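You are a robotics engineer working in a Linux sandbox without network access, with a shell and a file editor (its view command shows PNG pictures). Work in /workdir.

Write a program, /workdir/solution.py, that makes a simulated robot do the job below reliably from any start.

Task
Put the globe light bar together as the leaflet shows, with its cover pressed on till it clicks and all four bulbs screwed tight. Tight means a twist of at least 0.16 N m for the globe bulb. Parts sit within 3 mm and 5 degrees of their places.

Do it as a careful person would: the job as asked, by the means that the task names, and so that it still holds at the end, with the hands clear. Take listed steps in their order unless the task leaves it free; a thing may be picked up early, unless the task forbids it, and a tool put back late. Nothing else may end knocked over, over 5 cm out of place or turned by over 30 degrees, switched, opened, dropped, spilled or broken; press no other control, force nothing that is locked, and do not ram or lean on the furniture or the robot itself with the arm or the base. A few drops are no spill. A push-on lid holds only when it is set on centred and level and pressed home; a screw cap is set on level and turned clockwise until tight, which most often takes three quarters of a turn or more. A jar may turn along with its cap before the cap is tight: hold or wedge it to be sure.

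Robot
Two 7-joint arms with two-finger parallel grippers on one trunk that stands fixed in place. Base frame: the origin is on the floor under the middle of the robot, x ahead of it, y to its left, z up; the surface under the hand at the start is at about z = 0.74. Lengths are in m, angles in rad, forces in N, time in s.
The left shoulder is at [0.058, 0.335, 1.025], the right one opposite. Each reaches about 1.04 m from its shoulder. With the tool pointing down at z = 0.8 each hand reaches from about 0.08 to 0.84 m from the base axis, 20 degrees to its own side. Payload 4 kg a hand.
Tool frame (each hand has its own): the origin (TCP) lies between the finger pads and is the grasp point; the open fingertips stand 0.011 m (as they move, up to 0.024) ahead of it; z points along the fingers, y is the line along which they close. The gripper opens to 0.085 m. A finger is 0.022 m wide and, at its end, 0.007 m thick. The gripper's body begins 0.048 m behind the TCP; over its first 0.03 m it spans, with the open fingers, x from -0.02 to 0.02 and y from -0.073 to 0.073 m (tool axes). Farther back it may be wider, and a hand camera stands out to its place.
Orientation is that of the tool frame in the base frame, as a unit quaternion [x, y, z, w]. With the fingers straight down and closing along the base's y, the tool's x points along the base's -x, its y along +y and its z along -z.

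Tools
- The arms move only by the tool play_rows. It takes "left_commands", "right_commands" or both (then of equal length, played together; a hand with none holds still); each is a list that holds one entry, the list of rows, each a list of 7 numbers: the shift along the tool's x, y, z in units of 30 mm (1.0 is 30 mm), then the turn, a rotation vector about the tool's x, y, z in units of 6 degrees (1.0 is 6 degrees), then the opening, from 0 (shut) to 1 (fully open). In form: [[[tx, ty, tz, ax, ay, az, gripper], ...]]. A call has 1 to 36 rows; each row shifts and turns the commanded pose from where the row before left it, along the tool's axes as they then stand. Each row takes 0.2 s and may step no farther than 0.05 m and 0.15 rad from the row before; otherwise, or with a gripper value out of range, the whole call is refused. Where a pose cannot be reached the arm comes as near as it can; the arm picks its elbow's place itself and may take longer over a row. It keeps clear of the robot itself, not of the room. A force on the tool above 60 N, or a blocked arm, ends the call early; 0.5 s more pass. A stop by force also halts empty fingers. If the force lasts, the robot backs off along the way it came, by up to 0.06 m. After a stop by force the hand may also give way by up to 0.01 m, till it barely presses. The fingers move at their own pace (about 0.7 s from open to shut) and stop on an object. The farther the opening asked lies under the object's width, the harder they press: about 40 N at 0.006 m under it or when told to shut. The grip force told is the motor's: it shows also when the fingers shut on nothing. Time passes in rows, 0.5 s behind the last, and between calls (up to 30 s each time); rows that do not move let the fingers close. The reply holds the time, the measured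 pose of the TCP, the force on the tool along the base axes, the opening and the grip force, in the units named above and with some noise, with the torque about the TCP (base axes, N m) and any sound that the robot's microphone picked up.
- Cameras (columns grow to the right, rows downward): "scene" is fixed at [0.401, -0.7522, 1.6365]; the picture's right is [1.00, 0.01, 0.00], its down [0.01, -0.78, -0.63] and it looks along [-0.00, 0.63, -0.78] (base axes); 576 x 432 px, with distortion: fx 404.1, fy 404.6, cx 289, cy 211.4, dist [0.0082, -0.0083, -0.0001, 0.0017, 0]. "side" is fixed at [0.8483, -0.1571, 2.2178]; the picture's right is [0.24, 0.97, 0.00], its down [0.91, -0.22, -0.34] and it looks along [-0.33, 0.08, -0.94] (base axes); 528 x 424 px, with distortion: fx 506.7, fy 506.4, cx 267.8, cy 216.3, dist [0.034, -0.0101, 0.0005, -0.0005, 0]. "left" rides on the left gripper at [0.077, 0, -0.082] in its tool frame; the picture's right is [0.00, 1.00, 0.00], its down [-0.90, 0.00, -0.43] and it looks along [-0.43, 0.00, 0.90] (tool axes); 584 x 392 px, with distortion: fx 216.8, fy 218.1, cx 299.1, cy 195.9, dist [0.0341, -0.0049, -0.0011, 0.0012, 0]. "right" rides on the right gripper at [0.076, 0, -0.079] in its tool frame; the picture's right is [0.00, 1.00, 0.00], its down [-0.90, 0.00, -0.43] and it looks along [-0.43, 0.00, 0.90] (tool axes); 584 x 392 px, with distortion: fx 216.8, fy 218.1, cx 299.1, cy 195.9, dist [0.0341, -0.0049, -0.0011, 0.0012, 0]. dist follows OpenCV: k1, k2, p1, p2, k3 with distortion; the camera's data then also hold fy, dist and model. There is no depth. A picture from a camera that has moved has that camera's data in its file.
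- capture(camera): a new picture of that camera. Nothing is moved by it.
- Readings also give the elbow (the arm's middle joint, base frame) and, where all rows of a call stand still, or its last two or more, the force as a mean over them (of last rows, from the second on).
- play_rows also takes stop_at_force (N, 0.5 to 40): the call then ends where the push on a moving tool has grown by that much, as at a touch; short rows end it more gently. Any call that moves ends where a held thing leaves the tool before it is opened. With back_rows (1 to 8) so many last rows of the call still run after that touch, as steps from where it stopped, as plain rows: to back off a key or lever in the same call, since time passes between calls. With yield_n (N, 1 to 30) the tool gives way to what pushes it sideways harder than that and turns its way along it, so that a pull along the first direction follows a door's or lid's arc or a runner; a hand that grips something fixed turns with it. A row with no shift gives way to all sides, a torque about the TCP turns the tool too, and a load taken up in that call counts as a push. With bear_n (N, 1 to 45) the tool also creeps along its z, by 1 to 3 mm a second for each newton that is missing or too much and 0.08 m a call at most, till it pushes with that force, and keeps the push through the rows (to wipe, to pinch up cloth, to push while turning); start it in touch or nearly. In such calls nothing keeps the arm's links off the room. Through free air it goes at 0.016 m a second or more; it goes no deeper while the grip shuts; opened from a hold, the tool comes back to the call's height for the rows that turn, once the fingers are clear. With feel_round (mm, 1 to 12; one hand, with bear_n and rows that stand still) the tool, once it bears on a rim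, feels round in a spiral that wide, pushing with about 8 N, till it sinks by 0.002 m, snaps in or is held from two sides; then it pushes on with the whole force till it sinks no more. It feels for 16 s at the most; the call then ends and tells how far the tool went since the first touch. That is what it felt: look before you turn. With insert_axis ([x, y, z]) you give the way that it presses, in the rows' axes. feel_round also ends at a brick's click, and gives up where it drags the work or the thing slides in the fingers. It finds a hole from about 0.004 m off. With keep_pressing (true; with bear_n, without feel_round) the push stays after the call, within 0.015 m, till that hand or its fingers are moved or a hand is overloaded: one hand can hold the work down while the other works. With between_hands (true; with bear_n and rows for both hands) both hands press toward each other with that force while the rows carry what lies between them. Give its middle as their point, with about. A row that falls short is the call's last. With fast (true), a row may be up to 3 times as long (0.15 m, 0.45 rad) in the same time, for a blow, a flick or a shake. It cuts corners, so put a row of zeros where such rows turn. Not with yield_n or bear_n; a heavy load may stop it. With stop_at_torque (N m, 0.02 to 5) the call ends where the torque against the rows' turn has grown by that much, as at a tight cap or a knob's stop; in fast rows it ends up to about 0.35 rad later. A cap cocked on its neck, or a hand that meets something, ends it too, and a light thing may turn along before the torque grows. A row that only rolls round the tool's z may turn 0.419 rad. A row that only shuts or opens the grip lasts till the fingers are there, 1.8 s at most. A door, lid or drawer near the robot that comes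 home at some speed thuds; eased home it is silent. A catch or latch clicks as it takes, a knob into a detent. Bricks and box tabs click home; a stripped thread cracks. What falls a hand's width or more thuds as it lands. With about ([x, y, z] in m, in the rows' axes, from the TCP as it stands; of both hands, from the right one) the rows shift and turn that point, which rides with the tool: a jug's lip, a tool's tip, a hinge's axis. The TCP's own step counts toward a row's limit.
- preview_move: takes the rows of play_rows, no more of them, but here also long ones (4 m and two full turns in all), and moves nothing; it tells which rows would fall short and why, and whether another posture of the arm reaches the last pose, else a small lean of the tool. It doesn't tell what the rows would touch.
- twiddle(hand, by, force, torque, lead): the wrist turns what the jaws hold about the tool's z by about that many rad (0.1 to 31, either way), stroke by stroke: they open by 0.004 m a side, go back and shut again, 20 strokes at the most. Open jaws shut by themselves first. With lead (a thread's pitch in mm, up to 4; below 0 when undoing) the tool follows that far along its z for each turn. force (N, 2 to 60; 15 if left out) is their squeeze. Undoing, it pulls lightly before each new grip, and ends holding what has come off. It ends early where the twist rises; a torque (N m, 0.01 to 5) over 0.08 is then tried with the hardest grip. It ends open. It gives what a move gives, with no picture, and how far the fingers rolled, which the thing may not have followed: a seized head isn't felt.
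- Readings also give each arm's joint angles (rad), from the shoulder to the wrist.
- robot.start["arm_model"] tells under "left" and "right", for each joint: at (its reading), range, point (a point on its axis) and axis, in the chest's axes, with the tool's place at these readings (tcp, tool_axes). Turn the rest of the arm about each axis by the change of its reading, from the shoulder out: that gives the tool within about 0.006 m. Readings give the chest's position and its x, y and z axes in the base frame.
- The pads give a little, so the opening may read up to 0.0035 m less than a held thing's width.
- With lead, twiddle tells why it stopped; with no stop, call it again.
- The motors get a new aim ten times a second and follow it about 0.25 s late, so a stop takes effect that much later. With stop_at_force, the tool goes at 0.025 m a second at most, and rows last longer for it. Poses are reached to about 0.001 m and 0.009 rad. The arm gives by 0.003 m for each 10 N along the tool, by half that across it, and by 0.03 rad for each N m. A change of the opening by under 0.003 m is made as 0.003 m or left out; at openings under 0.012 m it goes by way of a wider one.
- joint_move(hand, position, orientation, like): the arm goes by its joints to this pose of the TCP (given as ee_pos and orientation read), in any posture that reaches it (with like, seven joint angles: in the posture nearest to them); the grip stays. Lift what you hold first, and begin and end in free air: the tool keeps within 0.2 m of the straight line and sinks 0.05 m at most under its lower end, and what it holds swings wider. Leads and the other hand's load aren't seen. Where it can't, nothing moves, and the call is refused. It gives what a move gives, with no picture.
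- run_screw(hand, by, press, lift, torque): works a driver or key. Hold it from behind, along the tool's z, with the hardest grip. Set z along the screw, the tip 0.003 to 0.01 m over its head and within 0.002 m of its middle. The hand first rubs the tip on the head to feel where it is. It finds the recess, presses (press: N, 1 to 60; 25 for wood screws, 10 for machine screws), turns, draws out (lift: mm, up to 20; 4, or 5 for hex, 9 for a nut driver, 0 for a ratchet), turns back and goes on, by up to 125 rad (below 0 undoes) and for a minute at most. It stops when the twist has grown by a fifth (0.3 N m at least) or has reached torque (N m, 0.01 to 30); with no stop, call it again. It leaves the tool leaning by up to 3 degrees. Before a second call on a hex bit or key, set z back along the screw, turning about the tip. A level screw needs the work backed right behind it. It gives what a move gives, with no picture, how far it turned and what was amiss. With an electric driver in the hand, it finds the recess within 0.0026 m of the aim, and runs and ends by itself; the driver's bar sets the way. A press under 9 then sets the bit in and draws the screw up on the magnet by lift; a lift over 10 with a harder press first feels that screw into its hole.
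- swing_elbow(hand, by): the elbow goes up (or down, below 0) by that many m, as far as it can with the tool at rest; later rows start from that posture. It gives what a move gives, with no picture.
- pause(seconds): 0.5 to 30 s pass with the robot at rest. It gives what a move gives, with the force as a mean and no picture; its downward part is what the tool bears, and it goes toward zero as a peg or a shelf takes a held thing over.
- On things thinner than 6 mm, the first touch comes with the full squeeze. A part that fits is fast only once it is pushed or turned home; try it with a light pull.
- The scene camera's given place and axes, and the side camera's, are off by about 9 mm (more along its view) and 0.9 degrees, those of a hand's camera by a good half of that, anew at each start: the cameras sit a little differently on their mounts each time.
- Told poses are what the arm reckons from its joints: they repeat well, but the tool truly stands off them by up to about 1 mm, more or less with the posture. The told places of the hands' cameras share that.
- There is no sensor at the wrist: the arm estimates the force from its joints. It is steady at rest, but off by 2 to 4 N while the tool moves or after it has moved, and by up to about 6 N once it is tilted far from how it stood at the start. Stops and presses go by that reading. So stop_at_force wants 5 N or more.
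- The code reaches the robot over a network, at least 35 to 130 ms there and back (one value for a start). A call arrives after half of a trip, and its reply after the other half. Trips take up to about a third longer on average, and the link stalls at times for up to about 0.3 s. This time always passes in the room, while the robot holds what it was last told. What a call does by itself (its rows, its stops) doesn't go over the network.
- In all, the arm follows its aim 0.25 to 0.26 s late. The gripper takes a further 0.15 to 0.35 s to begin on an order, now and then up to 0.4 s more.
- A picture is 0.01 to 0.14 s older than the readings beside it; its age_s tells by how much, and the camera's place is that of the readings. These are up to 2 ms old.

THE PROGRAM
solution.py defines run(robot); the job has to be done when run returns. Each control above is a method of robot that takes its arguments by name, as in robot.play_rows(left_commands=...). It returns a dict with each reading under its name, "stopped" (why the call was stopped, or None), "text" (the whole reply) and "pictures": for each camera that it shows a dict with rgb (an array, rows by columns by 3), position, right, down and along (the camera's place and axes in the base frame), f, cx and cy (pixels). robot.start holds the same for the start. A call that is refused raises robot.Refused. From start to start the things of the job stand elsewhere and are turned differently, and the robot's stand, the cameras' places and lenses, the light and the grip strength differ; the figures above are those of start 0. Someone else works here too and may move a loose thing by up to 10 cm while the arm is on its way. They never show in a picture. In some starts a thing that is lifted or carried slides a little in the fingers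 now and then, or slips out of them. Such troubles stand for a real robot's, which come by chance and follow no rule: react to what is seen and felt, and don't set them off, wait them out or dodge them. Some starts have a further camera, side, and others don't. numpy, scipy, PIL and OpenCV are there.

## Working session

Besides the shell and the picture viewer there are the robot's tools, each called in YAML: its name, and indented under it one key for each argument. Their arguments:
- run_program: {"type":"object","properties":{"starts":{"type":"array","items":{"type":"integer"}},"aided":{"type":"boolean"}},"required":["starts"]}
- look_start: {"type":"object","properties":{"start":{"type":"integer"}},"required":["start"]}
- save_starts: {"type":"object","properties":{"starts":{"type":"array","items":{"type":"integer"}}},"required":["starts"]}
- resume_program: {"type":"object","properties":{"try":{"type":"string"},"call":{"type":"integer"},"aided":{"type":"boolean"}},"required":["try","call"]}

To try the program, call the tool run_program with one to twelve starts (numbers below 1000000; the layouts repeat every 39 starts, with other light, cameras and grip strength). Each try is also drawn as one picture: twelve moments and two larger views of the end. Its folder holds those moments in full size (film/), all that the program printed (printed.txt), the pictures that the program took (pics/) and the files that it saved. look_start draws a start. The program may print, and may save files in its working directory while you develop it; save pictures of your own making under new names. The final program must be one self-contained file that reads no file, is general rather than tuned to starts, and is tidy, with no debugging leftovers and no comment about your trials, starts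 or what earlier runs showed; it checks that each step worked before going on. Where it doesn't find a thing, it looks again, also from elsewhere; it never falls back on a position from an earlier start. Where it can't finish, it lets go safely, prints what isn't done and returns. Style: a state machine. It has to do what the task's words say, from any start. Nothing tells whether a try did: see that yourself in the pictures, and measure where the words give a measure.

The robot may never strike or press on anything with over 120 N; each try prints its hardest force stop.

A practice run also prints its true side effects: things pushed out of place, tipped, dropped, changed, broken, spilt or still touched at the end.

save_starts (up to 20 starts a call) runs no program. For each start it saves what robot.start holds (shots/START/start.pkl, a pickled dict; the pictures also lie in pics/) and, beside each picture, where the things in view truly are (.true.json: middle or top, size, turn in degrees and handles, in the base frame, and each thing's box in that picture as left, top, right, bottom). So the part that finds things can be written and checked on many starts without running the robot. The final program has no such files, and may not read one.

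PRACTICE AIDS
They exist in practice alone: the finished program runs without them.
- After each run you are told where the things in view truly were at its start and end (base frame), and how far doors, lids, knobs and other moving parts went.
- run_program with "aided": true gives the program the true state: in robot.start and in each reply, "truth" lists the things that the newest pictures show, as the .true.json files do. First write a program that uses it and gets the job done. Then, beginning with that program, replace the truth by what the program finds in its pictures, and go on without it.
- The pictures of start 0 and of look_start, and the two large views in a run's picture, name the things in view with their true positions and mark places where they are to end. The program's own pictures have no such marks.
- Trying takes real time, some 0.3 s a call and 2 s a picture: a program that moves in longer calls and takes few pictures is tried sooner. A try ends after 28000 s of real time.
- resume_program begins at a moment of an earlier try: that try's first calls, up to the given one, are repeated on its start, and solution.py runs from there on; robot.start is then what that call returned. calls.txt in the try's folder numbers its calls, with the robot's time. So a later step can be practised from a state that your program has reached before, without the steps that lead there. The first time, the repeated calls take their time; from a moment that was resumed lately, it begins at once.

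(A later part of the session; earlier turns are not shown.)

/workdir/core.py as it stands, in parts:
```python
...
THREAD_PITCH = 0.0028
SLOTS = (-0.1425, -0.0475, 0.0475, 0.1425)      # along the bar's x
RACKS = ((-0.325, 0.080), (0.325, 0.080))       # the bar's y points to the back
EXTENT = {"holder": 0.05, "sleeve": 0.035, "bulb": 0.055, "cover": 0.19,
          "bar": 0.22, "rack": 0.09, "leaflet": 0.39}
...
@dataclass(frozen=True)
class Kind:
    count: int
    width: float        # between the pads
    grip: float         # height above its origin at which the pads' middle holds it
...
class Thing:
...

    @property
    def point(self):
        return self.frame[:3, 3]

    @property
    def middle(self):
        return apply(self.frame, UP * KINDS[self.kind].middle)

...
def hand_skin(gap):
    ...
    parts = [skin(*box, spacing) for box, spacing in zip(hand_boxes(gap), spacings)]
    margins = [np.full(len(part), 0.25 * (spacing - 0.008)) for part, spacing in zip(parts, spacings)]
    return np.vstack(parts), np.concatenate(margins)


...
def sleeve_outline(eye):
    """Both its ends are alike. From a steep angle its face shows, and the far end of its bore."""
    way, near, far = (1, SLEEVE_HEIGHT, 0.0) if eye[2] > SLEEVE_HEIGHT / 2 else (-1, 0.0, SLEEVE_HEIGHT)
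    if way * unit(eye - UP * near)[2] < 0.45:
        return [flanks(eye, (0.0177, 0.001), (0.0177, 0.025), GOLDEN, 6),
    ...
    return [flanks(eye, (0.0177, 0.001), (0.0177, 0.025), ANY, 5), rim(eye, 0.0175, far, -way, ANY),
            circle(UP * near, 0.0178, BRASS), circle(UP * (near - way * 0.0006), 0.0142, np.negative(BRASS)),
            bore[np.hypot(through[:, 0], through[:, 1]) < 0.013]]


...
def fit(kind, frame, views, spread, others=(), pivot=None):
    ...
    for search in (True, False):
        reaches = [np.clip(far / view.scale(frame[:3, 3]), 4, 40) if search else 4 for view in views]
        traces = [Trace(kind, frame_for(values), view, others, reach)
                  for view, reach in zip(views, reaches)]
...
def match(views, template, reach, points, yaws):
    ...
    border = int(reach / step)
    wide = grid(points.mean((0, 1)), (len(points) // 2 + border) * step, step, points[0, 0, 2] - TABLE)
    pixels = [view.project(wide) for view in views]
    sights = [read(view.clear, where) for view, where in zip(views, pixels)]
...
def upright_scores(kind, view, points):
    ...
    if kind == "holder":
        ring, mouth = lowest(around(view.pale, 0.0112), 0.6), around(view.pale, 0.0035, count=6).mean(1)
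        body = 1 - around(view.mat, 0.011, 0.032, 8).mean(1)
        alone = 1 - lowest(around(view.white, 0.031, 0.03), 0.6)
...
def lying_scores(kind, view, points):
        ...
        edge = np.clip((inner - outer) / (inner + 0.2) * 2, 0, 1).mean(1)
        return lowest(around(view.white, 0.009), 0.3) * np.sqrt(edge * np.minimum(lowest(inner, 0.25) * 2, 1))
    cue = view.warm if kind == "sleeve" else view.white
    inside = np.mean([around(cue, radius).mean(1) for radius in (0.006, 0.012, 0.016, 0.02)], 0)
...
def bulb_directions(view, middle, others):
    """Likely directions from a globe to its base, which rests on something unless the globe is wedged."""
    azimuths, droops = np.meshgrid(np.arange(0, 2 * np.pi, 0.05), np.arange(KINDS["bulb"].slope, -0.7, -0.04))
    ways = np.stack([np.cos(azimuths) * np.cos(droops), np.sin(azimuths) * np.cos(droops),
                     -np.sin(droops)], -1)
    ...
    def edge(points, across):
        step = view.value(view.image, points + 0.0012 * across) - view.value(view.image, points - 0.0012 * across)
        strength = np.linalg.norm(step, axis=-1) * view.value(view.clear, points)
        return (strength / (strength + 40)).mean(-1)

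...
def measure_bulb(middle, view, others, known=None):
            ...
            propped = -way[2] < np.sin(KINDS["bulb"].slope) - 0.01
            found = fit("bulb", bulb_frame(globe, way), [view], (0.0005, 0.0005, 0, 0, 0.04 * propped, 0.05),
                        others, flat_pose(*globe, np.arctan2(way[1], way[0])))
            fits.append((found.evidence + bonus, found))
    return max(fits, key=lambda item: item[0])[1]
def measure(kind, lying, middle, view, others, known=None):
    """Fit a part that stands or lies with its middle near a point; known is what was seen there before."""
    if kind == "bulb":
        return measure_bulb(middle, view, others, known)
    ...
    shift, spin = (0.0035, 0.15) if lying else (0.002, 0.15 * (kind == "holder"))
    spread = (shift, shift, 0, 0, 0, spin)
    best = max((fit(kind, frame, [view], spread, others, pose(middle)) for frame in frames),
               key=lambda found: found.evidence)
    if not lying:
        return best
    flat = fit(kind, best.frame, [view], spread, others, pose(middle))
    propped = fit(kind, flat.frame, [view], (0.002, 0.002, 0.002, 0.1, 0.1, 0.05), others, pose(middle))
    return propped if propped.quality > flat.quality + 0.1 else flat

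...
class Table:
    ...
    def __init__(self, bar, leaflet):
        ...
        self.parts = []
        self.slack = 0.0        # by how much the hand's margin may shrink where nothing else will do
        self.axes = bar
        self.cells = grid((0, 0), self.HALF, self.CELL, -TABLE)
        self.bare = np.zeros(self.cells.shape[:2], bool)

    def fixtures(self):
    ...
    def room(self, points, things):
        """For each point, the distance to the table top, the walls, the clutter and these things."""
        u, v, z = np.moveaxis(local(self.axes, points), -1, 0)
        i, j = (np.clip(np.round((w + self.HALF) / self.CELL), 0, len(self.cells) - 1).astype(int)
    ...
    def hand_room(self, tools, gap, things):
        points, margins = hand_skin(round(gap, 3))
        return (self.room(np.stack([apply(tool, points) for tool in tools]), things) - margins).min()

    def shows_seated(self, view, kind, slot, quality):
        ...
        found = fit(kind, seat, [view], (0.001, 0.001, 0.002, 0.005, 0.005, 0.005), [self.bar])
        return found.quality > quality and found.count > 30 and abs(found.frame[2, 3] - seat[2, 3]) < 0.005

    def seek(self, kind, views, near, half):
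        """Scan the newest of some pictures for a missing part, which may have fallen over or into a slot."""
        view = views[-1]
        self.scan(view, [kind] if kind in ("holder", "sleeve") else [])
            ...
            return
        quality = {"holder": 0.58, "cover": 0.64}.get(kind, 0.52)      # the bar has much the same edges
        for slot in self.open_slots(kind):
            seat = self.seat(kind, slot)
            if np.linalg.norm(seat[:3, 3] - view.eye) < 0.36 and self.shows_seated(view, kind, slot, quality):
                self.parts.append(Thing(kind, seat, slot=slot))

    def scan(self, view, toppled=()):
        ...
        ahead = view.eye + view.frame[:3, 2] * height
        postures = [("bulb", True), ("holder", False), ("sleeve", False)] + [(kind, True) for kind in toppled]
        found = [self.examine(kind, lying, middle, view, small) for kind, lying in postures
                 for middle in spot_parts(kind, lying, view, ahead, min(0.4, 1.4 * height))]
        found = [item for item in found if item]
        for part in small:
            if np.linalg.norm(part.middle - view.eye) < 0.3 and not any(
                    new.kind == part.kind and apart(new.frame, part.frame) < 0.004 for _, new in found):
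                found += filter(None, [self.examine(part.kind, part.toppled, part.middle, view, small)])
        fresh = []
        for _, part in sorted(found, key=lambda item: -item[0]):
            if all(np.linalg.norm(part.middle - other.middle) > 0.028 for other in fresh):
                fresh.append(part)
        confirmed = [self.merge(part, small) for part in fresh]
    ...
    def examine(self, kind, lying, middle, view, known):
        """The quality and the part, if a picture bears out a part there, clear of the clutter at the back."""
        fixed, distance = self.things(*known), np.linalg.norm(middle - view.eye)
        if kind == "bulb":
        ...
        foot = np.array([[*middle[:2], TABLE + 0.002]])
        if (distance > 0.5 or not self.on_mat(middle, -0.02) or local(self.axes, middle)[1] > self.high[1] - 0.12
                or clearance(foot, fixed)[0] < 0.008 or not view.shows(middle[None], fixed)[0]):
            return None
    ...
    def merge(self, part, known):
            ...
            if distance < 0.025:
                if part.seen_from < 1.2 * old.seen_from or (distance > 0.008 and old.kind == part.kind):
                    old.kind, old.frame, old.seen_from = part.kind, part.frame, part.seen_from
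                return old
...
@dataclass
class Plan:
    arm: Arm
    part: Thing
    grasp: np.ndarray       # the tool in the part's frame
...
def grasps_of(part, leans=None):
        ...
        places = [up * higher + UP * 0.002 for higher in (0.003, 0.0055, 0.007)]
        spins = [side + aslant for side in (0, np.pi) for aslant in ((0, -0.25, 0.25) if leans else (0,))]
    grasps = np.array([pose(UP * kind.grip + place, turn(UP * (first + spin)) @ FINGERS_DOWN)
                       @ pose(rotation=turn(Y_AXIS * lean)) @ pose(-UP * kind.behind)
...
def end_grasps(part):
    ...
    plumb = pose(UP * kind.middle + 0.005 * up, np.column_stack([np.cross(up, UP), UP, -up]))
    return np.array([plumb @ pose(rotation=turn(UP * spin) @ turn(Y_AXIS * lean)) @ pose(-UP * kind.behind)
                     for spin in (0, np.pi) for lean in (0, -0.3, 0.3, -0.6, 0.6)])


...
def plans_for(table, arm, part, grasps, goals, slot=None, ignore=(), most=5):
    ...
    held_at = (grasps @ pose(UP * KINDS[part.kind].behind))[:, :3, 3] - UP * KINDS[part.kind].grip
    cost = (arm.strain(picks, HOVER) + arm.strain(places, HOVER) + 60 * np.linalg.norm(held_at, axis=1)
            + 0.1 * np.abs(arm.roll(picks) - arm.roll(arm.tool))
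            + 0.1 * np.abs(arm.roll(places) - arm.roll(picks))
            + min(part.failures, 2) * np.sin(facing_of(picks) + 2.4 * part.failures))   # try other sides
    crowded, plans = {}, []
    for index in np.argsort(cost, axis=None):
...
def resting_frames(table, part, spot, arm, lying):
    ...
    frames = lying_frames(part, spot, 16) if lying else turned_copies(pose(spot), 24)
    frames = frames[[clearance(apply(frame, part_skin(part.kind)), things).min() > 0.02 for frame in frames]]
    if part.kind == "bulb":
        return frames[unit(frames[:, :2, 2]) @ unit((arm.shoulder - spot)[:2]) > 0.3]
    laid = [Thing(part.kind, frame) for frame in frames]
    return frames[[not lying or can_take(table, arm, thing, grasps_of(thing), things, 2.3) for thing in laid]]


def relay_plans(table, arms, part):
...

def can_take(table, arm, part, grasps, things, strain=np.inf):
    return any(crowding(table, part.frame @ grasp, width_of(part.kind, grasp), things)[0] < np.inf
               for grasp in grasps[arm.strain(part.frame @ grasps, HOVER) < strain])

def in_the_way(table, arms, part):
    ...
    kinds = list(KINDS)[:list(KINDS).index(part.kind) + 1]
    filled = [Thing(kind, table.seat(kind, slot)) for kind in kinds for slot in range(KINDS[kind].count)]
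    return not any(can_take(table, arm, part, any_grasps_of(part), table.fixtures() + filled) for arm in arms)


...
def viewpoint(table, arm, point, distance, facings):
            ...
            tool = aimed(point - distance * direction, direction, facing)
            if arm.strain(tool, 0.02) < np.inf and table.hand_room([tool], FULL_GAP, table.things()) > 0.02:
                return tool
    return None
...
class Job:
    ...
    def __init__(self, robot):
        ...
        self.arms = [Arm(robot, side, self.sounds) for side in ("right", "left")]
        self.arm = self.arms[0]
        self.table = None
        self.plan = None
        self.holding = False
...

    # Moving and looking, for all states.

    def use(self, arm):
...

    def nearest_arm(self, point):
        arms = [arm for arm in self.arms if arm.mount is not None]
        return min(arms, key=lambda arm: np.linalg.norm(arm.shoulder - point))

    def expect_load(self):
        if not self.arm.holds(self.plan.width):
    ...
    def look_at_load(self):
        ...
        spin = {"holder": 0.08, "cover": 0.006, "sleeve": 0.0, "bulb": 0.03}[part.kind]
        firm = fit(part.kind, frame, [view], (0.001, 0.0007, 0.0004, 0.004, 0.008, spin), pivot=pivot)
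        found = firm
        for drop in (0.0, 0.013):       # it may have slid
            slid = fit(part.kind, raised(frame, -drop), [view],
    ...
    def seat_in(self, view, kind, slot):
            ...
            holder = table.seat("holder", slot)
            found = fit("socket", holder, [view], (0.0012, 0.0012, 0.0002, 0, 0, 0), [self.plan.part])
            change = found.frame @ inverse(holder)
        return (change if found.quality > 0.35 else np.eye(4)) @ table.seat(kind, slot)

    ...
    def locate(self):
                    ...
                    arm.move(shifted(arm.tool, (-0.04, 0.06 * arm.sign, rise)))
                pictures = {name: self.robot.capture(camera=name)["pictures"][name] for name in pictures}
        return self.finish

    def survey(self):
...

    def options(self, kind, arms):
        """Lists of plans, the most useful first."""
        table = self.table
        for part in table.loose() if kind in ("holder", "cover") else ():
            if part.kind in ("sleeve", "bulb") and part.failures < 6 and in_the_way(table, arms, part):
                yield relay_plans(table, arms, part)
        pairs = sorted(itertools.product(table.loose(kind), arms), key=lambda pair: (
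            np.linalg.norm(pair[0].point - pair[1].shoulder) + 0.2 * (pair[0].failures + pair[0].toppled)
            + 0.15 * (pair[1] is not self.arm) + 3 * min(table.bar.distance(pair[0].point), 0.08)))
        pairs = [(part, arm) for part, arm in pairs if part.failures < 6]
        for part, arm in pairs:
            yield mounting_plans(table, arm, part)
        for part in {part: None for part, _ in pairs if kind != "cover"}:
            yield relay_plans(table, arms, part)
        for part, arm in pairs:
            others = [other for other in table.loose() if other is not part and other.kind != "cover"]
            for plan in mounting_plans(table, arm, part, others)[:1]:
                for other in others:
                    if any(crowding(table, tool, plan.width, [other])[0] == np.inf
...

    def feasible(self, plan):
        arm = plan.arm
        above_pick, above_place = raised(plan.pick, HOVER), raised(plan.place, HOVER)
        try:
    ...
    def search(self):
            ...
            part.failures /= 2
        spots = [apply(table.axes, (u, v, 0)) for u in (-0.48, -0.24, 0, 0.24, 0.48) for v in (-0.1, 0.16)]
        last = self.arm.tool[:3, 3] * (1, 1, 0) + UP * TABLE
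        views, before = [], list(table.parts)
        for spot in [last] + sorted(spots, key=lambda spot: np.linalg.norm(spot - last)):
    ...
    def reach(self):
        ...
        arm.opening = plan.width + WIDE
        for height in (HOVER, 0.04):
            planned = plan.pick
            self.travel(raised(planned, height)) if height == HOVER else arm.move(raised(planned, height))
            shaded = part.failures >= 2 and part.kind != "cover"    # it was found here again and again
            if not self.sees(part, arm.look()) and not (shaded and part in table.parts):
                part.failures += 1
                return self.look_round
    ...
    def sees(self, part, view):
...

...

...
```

```bash
cd /workdir && cp core.py core_before_tidy.py && python3 - <<'E'
from ed import *
sub('00_head.py',
'''    margins = [np.full(len(part), 0.25 * (spacing - 0.008)) for part, spacing in zip(parts, spacings)]
    return np.vstack(parts), np.concatenate(margins)
''','''    margins = np.repeat(0.25 * (np.array(spacings) - 0.008), [len(part) for part in parts])
    return np.vstack(parts), margins
''',
'''SLOTS = (-0.1425, -0.0475, 0.0475, 0.1425)      # along the bar's x
''','''SLOTS = (-0.1425, -0.0475, 0.0475, 0.1425)      # along the bar's x
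''',
'''EXTENT = {"holder": 0.05,''','''# How far each thing reaches out from its origin.
EXTENT = {"holder": 0.05,''',
'''class Kind:
''','''class Kind:
    """What the job needs to know about one kind of part."""
''')
sub('20_fit.py',
'''    way, near, far = (1, SLEEVE_HEIGHT, 0.0) if eye[2] > SLEEVE_HEIGHT / 2 else (-1, 0.0, SLEEVE_HEIGHT)
''','''    way = 1 if eye[2] > SLEEVE_HEIGHT / 2 else -1
    near, far = (SLEEVE_HEIGHT, 0.0)[::way]
''',
'''            circle(UP * near, 0.0178, BRASS), circle(UP * (near - way * 0.0006), 0.0142, np.negative(BRASS)),
''','''            circle(UP * near, 0.0178, BRASS),
            circle(UP * (near - way * 0.0006), 0.0142, np.negative(BRASS)),
''',
'''        reaches = [np.clip(far / view.scale(frame[:3, 3]), 4, 40) if search else 4 for view in views]
''','''        reaches = [np.clip(search * far / view.scale(frame[:3, 3]), 4, 40) for view in views]
''')
sub('30_find.py',
'''    wide = grid(points.mean((0, 1)), (len(points) // 2 + border) * step, step, points[0, 0, 2] - TABLE)
''','''    middle = points.mean((0, 1))
    wide = grid(middle, (len(points) // 2 + border) * step, step, middle[2] - TABLE)
''',
'''        ring, mouth = lowest(around(view.pale, 0.0112), 0.6), around(view.pale, 0.0035, count=6).mean(1)
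''','''        ring = lowest(around(view.pale, 0.0112), 0.6)
        mouth = around(view.pale, 0.0035, count=6).mean(1)
''',
'''        return lowest(around(view.white, 0.009), 0.3) * np.sqrt(edge * np.minimum(lowest(inner, 0.25) * 2, 1))
''','''        filled = np.minimum(lowest(inner, 0.25) * 2, 1)
        return lowest(around(view.white, 0.009), 0.3) * np.sqrt(edge * filled)
''',
'''    """Likely directions from a globe to its base, which rests on something unless the globe is wedged."""
    azimuths, droops = np.meshgrid(np.arange(0, 2 * np.pi, 0.05), np.arange(KINDS["bulb"].slope, -0.7, -0.04))
''','''    """Likely directions from a globe to its base, which rests on something unless it is wedged."""
    azimuths, droops = np.meshgrid(np.arange(0, 2 * np.pi, 0.05),
                                   np.arange(KINDS["bulb"].slope, -0.7, -0.04))
''',
'''        step = view.value(view.image, points + 0.0012 * across) - view.value(view.image, points - 0.0012 * across)
        strength = np.linalg.norm(step, axis=-1) * view.value(view.clear, points)
''','''        one, other = (view.value(view.image, points + step * across) for step in (0.0012, -0.0012))
        strength = np.linalg.norm(one - other, axis=-1) * view.value(view.clear, points)
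''',
'''            found = fit("bulb", bulb_frame(globe, way), [view], (0.0005, 0.0005, 0, 0, 0.04 * propped, 0.05),
                        others, flat_pose(*globe, np.arctan2(way[1], way[0])))
''','''            pivot = flat_pose(*globe, np.arctan2(way[1], way[0]))
            found = fit("bulb", bulb_frame(globe, way), [view],
                        (0.0005, 0.0005, 0, 0, 0.04 * propped, 0.05), others, pivot)
''',
'''    """Fit a part that stands or lies with its middle near a point; known is what was seen there before."""
''','''    """Fit a part that stands or lies with its middle near a point, perhaps one already known."""
''',
'''    spread = (shift, shift, 0, 0, 0, spin)
    best = max((fit(kind, frame, [view], spread, others, pose(middle)) for frame in frames),
''','''    spread, pivot = (shift, shift, 0, 0, 0, spin), pose(middle)
    best = max((fit(kind, frame, [view], spread, others, pivot) for frame in frames),
''',
'''    flat = fit(kind, best.frame, [view], spread, others, pose(middle))
    propped = fit(kind, flat.frame, [view], (0.002, 0.002, 0.002, 0.1, 0.1, 0.05), others, pose(middle))
''','''    flat = fit(kind, best.frame, [view], spread, others, pivot)
    propped = fit(kind, flat.frame, [view], (0.002, 0.002, 0.002, 0.1, 0.1, 0.05), others, pivot)
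''')
sub('40_table.py',
'''# by how much the hand's margin may shrink where nothing else will do''','''# by how much the hand's margin may shrink, if it must''',
'''        """For each point, the distance to the table top, the walls, the clutter and these things."""
''','''        """For each point, the distance to the table top, walls, clutter and these things."""
''',
'''        return (self.room(np.stack([apply(tool, points) for tool in tools]), things) - margins).min()
''','''        swept = np.stack([apply(tool, points) for tool in tools])
        return (self.room(swept, things) - margins).min()
''',
'''        return found.quality > quality and found.count > 30 and abs(found.frame[2, 3] - seat[2, 3]) < 0.005
''','''        at_height = abs(found.frame[2, 3] - seat[2, 3]) < 0.005
        return found.quality > quality and found.count > 30 and at_height
''',
'''        """Scan the newest of some pictures for a missing part, which may have fallen over or into a slot."""
''','''        """Scan the newest picture for a missing part, which may have fallen over or into a slot."""
''',
'''        quality = {"holder": 0.58, "cover": 0.64}.get(kind, 0.52)      # the bar has much the same edges
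''','''        quality = {"holder": 0.58, "cover": 0.64}.get(kind, 0.52)   # the bar shares their edges
''',
'''            if np.linalg.norm(seat[:3, 3] - view.eye) < 0.36 and self.shows_seated(view, kind, slot, quality):
''','''            if apart(seat, view.frame) < 0.36 and self.shows_seated(view, kind, slot, quality):
''',
'''        postures = [("bulb", True), ("holder", False), ("sleeve", False)] + [(kind, True) for kind in toppled]
''','''        postures = [("bulb", True), ("holder", False), ("sleeve", False)]
        postures += [(kind, True) for kind in toppled]
''',
'''        found = [item for item in found if item]
        for part in small:
            if np.linalg.norm(part.middle - view.eye) < 0.3 and not any(
                    new.kind == part.kind and apart(new.frame, part.frame) < 0.004 for _, new in found):
                found += filter(None, [self.examine(part.kind, part.toppled, part.middle, view, small)])
        fresh = []
''','''        found = [item for item in found if item]
        for part in small:
            spotted = any(new.kind == part.kind and apart(new.frame, part.frame) < 0.004
                          for _, new in found)
            if not spotted and np.linalg.norm(part.middle - view.eye) < 0.3:
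                again = self.examine(part.kind, part.toppled, part.middle, view, small)
                found += [again] if again else []
        fresh = []
''',
'''        """The quality and the part, if a picture bears out a part there, clear of the clutter at the back."""
''','''        """The quality and the part, if a picture bears out a part at that place."""
''',
'''        if (distance > 0.5 or not self.on_mat(middle, -0.02) or local(self.axes, middle)[1] > self.high[1] - 0.12
''','''        in_clutter = local(self.axes, middle)[1] > self.high[1] - 0.12
        if (distance > 0.5 or in_clutter or not self.on_mat(middle, -0.02)
''',
'''                if part.seen_from < 1.2 * old.seen_from or (distance > 0.008 and old.kind == part.kind):
''','''                moved = distance > 0.008 and old.kind == part.kind
                if moved or part.seen_from < 1.2 * old.seen_from:
''',
'''        self.axes = bar
        self.cells = grid((0, 0), self.HALF, self.CELL, -TABLE)
        self.bare = np.zeros(self.cells.shape[:2], bool)
''','''        self.axes = bar         # the frame of the map
        self.cells = grid((0, 0), self.HALF, self.CELL, -TABLE)
        self.bare = np.zeros(self.cells.shape[:2], bool)
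        self.low, self.high = np.full(2, -self.HALF), np.full(2, self.HALF)     # the mat's corners
        self.to_clutter = np.zeros(self.bare.shape)
''')
sub('60_plan.py',
'''        spins = [side + aslant for side in (0, np.pi) for aslant in ((0, -0.25, 0.25) if leans else (0,))]
''','''        slants = (0, -0.25, 0.25) if leans else (0,)
        spins = [side + slant for side in (0, np.pi) for slant in slants]
''',
'''    return np.array([plumb @ pose(rotation=turn(UP * spin) @ turn(Y_AXIS * lean)) @ pose(-UP * kind.behind)
                     for spin''','''    return np.array([plumb @ pose(rotation=turn(UP * spin) @ turn(Y_AXIS * lean))
                     @ pose(-UP * kind.behind)
                     for spin''',
'''    cost = (arm.strain(picks, HOVER) + arm.strain(places, HOVER) + 60 * np.linalg.norm(held_at, axis=1)
''','''    change_of_side = min(part.failures, 2) * np.sin(facing_of(picks) + 2.4 * part.failures)
    cost = (arm.strain(picks, HOVER) + arm.strain(places, HOVER)
            + 60 * np.linalg.norm(held_at, axis=1) + change_of_side
''',
'''            + 0.1 * np.abs(arm.roll(places) - arm.roll(picks))
            + min(part.failures, 2) * np.sin(facing_of(picks) + 2.4 * part.failures))   # try other sides
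''','''            + 0.1 * np.abs(arm.roll(places) - arm.roll(picks)))
''',
'''    frames = frames[[clearance(apply(frame, part_skin(part.kind)), things).min() > 0.02 for frame in frames]]
''','''    body = part_skin(part.kind)
    frames = frames[[clearance(apply(frame, body), things).min() > 0.02 for frame in frames]]
''',
'''    return frames[[not lying or can_take(table, arm, thing, grasps_of(thing), things, 2.3) for thing in laid]]
''','''    return frames[[not lying or can_take(table, arm, thing, grasps_of(thing), things, 2.3)
                   for thing in laid]]
''',
'''    filled = [Thing(kind, table.seat(kind, slot)) for kind in kinds for slot in range(KINDS[kind].count)]
    return not any(can_take(table, arm, part, any_grasps_of(part), table.fixtures() + filled) for arm in arms)
''','''    filled = table.fixtures() + [Thing(kind, table.seat(kind, slot))
                                 for kind in kinds for slot in range(KINDS[kind].count)]
    return not any(can_take(table, arm, part, any_grasps_of(part), filled) for arm in arms)
''',
'''            if arm.strain(tool, 0.02) < np.inf and table.hand_room([tool], FULL_GAP, table.things()) > 0.02:
''','''            if (arm.strain(tool, 0.02) < np.inf
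                    and table.hand_room([tool], FULL_GAP, table.things()) > 0.02):
''',
'''class Plan:
''','''class Plan:
    """One way to take a part and put it somewhere."""
''',
'''def can_take(table, arm, part, grasps, things, strain=np.inf):
''','''def can_take(table, arm, part, grasps, things, strain=np.inf):
    """Whether one of these grasps is within the arm's reach and leaves the hand room."""
''')
sub('70_job.py',
'''        arm = self.arm
        return self.view_of(point, distance, facing_of(arm.tool) - swing * np.sign(arm.roll(arm.tool)))
''','''        way = -np.sign(self.arm.roll(self.arm.tool))
        return self.view_of(point, distance, facing_of(self.arm.tool) + way * swing)
''',
'''        firm = fit(part.kind, frame, [view], (0.001, 0.0007, 0.0004, 0.004, 0.008, spin), pivot=pivot)
        found = firm
''','''        found = fit(part.kind, frame, [view],
                    (0.001, 0.0007, 0.0004, 0.004, 0.008, spin), pivot=pivot)
''',
'''            found = fit("socket", holder, [view], (0.0012, 0.0012, 0.0002, 0, 0, 0), [self.plan.part])
''','''            found = fit("socket", holder, [view], (0.0012, 0.0012, 0.0002, 0, 0, 0),
                        [self.plan.part])
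''',
'''                pictures = {name: self.robot.capture(camera=name)["pictures"][name] for name in pictures}
''','''                pictures = {name: self.robot.capture(camera=name)["pictures"][name]
                            for name in pictures}
''',
'''        for part in table.loose() if kind in ("holder", "cover") else ():
            if part.kind in ("sleeve", "bulb") and part.failures < 6 and in_the_way(table, arms, part):
                yield relay_plans(table, arms, part)
        pairs = sorted(itertools.product(table.loose(kind), arms), key=lambda pair: (
            np.linalg.norm(pair[0].point - pair[1].shoulder) + 0.2 * (pair[0].failures + pair[0].toppled)
            + 0.15 * (pair[1] is not self.arm) + 3 * min(table.bar.distance(pair[0].point), 0.08)))
        pairs = [(part, arm) for part, arm in pairs if part.failures < 6]
''','''        usable = [part for part in table.loose() if part.failures < 6]
        for part in usable if kind in ("holder", "cover") else ():
            if part.kind in ("sleeve", "bulb") and in_the_way(table, arms, part):
                yield relay_plans(table, arms, part)
        pairs = sorted(((part, arm) for part in usable if part.kind == kind for arm in arms),
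                       key=lambda pair: self.effort(*pair))
''',
'''    def options(self, kind, arms):
        """Lists of plans, the most useful first."""
''','''    def effort(self, part, arm):
        """Parts near the arm come first, and those beside the bar, which may get shut in."""
        return (np.linalg.norm(part.point - arm.shoulder) + 0.2 * (part.failures + part.toppled)
                + 0.15 * (arm is not self.arm) + 3 * min(self.table.bar.distance(part.point), 0.08))

    def options(self, kind, arms):
        """Lists of plans: clear the bar, mount a part, move it to a better place, make it room."""
''',
'''        for part in {part: None for part, _ in pairs if kind != "cover"}:
''','''        for part in dict.fromkeys(part for part, _ in pairs if kind != "cover"):
''',
'''            others = [other for other in table.loose() if other is not part and other.kind != "cover"]
''','''            others = [other for other in table.loose() if other not in (part, *table.loose("cover"))]
''',
'''        spots = [apply(table.axes, (u, v, 0)) for u in (-0.48, -0.24, 0, 0.24, 0.48) for v in (-0.1, 0.16)]
''','''        spots = [apply(table.axes, (u, v, 0))
                 for u in (-0.48, -0.24, 0, 0.24, 0.48) for v in (-0.1, 0.16)]
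''',
'''        for height in (HOVER, 0.04):
            planned = plan.pick
            self.travel(raised(planned, height)) if height == HOVER else arm.move(raised(planned, height))
            shaded = part.failures >= 2 and part.kind != "cover"    # it was found here again and again
            if not self.sees(part, arm.look()) and not (shaded and part in table.parts):
''','''        # The hand may shade a part: one that was found at this place twice over is trusted.
        trusted = part.failures >= 2 and part.kind != "cover"
        for height, go in ((HOVER, self.travel), (0.04, arm.move)):
            planned = plan.pick
            go(raised(planned, height))
            if not self.sees(part, arm.look()) and not (trusted and part in table.parts):
''',
'''            found = fit("cover", before, [view], (0.002, 0.002, 0, 0, 0, 0.01), self.table.things(part))
''','''            found = fit("cover", before, [view], (0.002, 0.002, 0, 0, 0, 0.01),
                        self.table.things(part))
''',
'''                if (arm.strain(tool) == np.inf
                        or table.hand_room([tool], arm.gap + NARROW, table.things(plan.part)) < -0.001):
''','''                room = table.hand_room([tool], arm.gap + NARROW, table.things(plan.part))
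                if room < -0.001 or arm.strain(tool) == np.inf:
''',
'''            aim = self.placing(shifted(seat, kind.play * (along * pads + across * np.cross(UP, pads)))
                               @ flat_pose(0, 0, 0, turned * (0.005 if is_cover else 0.045)))
''','''            nudge = kind.play * (along * pads + across * np.cross(UP, pads))
            spin = flat_pose(0, 0, 0, turned * (0.005 if is_cover else 0.045))
            aim = self.placing(shifted(seat, nudge) @ spin)
''',
'''        for swing in (None, 1.2, 2.4):
            view = self.arm.look() if swing is None else self.view_from_aside(part.point, 0.13, swing)
''','''        for swing in (0, 1.2, 2.4):
            view = self.view_from_aside(part.point, 0.13, swing) if swing else self.arm.look()
''',
'''        """Press the cover with the shut fingers till it clicks: in its middle, else toward its ends."""
''','''        """Press the cover with shut fingers till it clicks: in its middle, else near its ends."""
''',
'''        """Take a bulb that stands in its holder from above, and screw it in till the twist is reached."""
''','''        """Take a bulb that stands in its holder from above, and screw it in till it is tight."""
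''',
'''        tools = np.array([aimed(bulb.point + UP * KINDS["bulb"].behind, -UP, facing) for facing in SPINS])
        arm = min((arm for arm in self.arms if arm.mount is not None),
                  key=lambda arm: arm.strain(tools).min() + 2 * (arm is not self.arm))
''','''        point = bulb.point + UP * KINDS["bulb"].behind
        tools = np.array([aimed(point, -UP, facing) for facing in SPINS])
        arm = min(self.ready_arms, key=lambda arm: arm.strain(tools).min() + 2 * (arm is not self.arm))
''',
'''        tool = tools[np.argmin(arm.strain(tools) + 0.1 * np.abs(arm.roll(tools) - arm.roll(arm.tool)))]
''','''        rolls = np.abs(arm.roll(tools) - arm.roll(arm.tool))
        tool = tools[np.argmin(arm.strain(tools) + 0.1 * rolls)]
''',
'''        missing += ["the cover has not clicked" for _ in self.table.mounted("cover") if not self.clicked]
''','''        if self.table.mounted("cover") and not self.clicked:
            missing.append("the cover has not clicked")
''',
'''    def nearest_arm(self, point):
        arms = [arm for arm in self.arms if arm.mount is not None]
        return min(arms, key=lambda arm: np.linalg.norm(arm.shoulder - point))
''','''    def nearest_arm(self, point):
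        return min(self.ready_arms, key=lambda arm: np.linalg.norm(arm.shoulder - point))
''',
'''        arms = [arm for arm in self.arms if arm.mount is not None]
        for table.slack in (0.0, 0.003):
            for plan in itertools.chain.from_iterable(self.options(kind, arms)):
''','''        for slack in (0.0, 0.003):
            table.slack = slack
            for plan in itertools.chain.from_iterable(self.options(kind, self.ready_arms)):
''',
'''    # Moving and looking, for all states.
''','''    @property
    def ready_arms(self):
        """The arms whose cameras are calibrated."""
        return [arm for arm in self.arms if arm.mount is not None]

    # Moving and looking, for all states.
''',
'''    def grip(self):
''','''    def grip(self):
        """Go down round the part, shut the fingers, and see by their gap that they hold it."""
''',
'''    def carry(self):
''','''    def carry(self):
        """Lift the part, see how it is held, and take it above its place."""
''',
'''    def put_down(self):
''','''    def put_down(self):
        """Lower the part till it touches the mat, and see where it came to rest."""
''',
'''    def feasible(self, plan):
''','''    def feasible(self, plan):
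        """Whether a plan has a clear way that the robot expects to follow."""
''')
sub('70_job.py',
'''        arm = min(self.ready_arms, key=lambda arm: arm.strain(tools).min() + 2 * (arm is not self.arm))
''','''        arm = min(self.ready_arms,
                  key=lambda arm: arm.strain(tools).min() + 2 * (arm is not self.arm))
''',
'''            others = [other for other in table.loose() if other not in (part, *table.loose("cover"))]
''','''            others = [other for other in table.loose()
                      if other is not part and other.kind != "cover"]
''')
E
python3 build.py final; awk 'length>100{print FNR": "$0}' solution.py; python3 -c "import solution"; python3 t_plan.py 31 0 3 5 8; grep -n -i -E "trial|start [0-9]|debug|earlier|layout|pickle|open\(|truth|print\(" solution.py
```

```text
31 13 2s lB*4 lH2 lH2 lH1 rH2 rC2 rS2 rS1 lS1 lS2 lB4 rB4 rB4 lB*1 lB3
0 13 2s rB*2 rH2 rH2 rH2 lH2 lC1 lS1 lS1 rS1 lS1 lB10 rB3 rB4 lB*1 lB4
3 13 4s rH1 rH1 rH2 rH3 rC1 rS1 rS1 rS4 rS4 rB6 rB5 rB*6 rB3 rB*2 rB4
5 13 2s lB*2 lB*2 lH2 lH2 lH3 lH8 lC2 lS1 lS2 lS2 lS4 rB7 lB4 lB4 rB*3 rB4
8 13 1s rB*2 rH2 rH3 lH2 lH2 lC2 lS1 lS1 lS2 rS1 rB3 lB4 lB4 rB*4 rB3
1017:        """Enter a part that was just seen; a closer look counts for more than an earlier one."""
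1539:                print(f"{state.__name__}: {trouble}")
2053:            print("Not done: the light bar was not found.")
2062:                print(f"finish: {trouble}")
2068:        print("Not done: " + "; ".join(missing) if missing else "Done.")
```

```bash
cd /workdir && python3 build.py final && wc solution.py && python3 -c "import solution; print('ok')" && grep -n "truth\|open(" solution.py | head
```

```text
 2073 11764 97430 solution.py
ok
```

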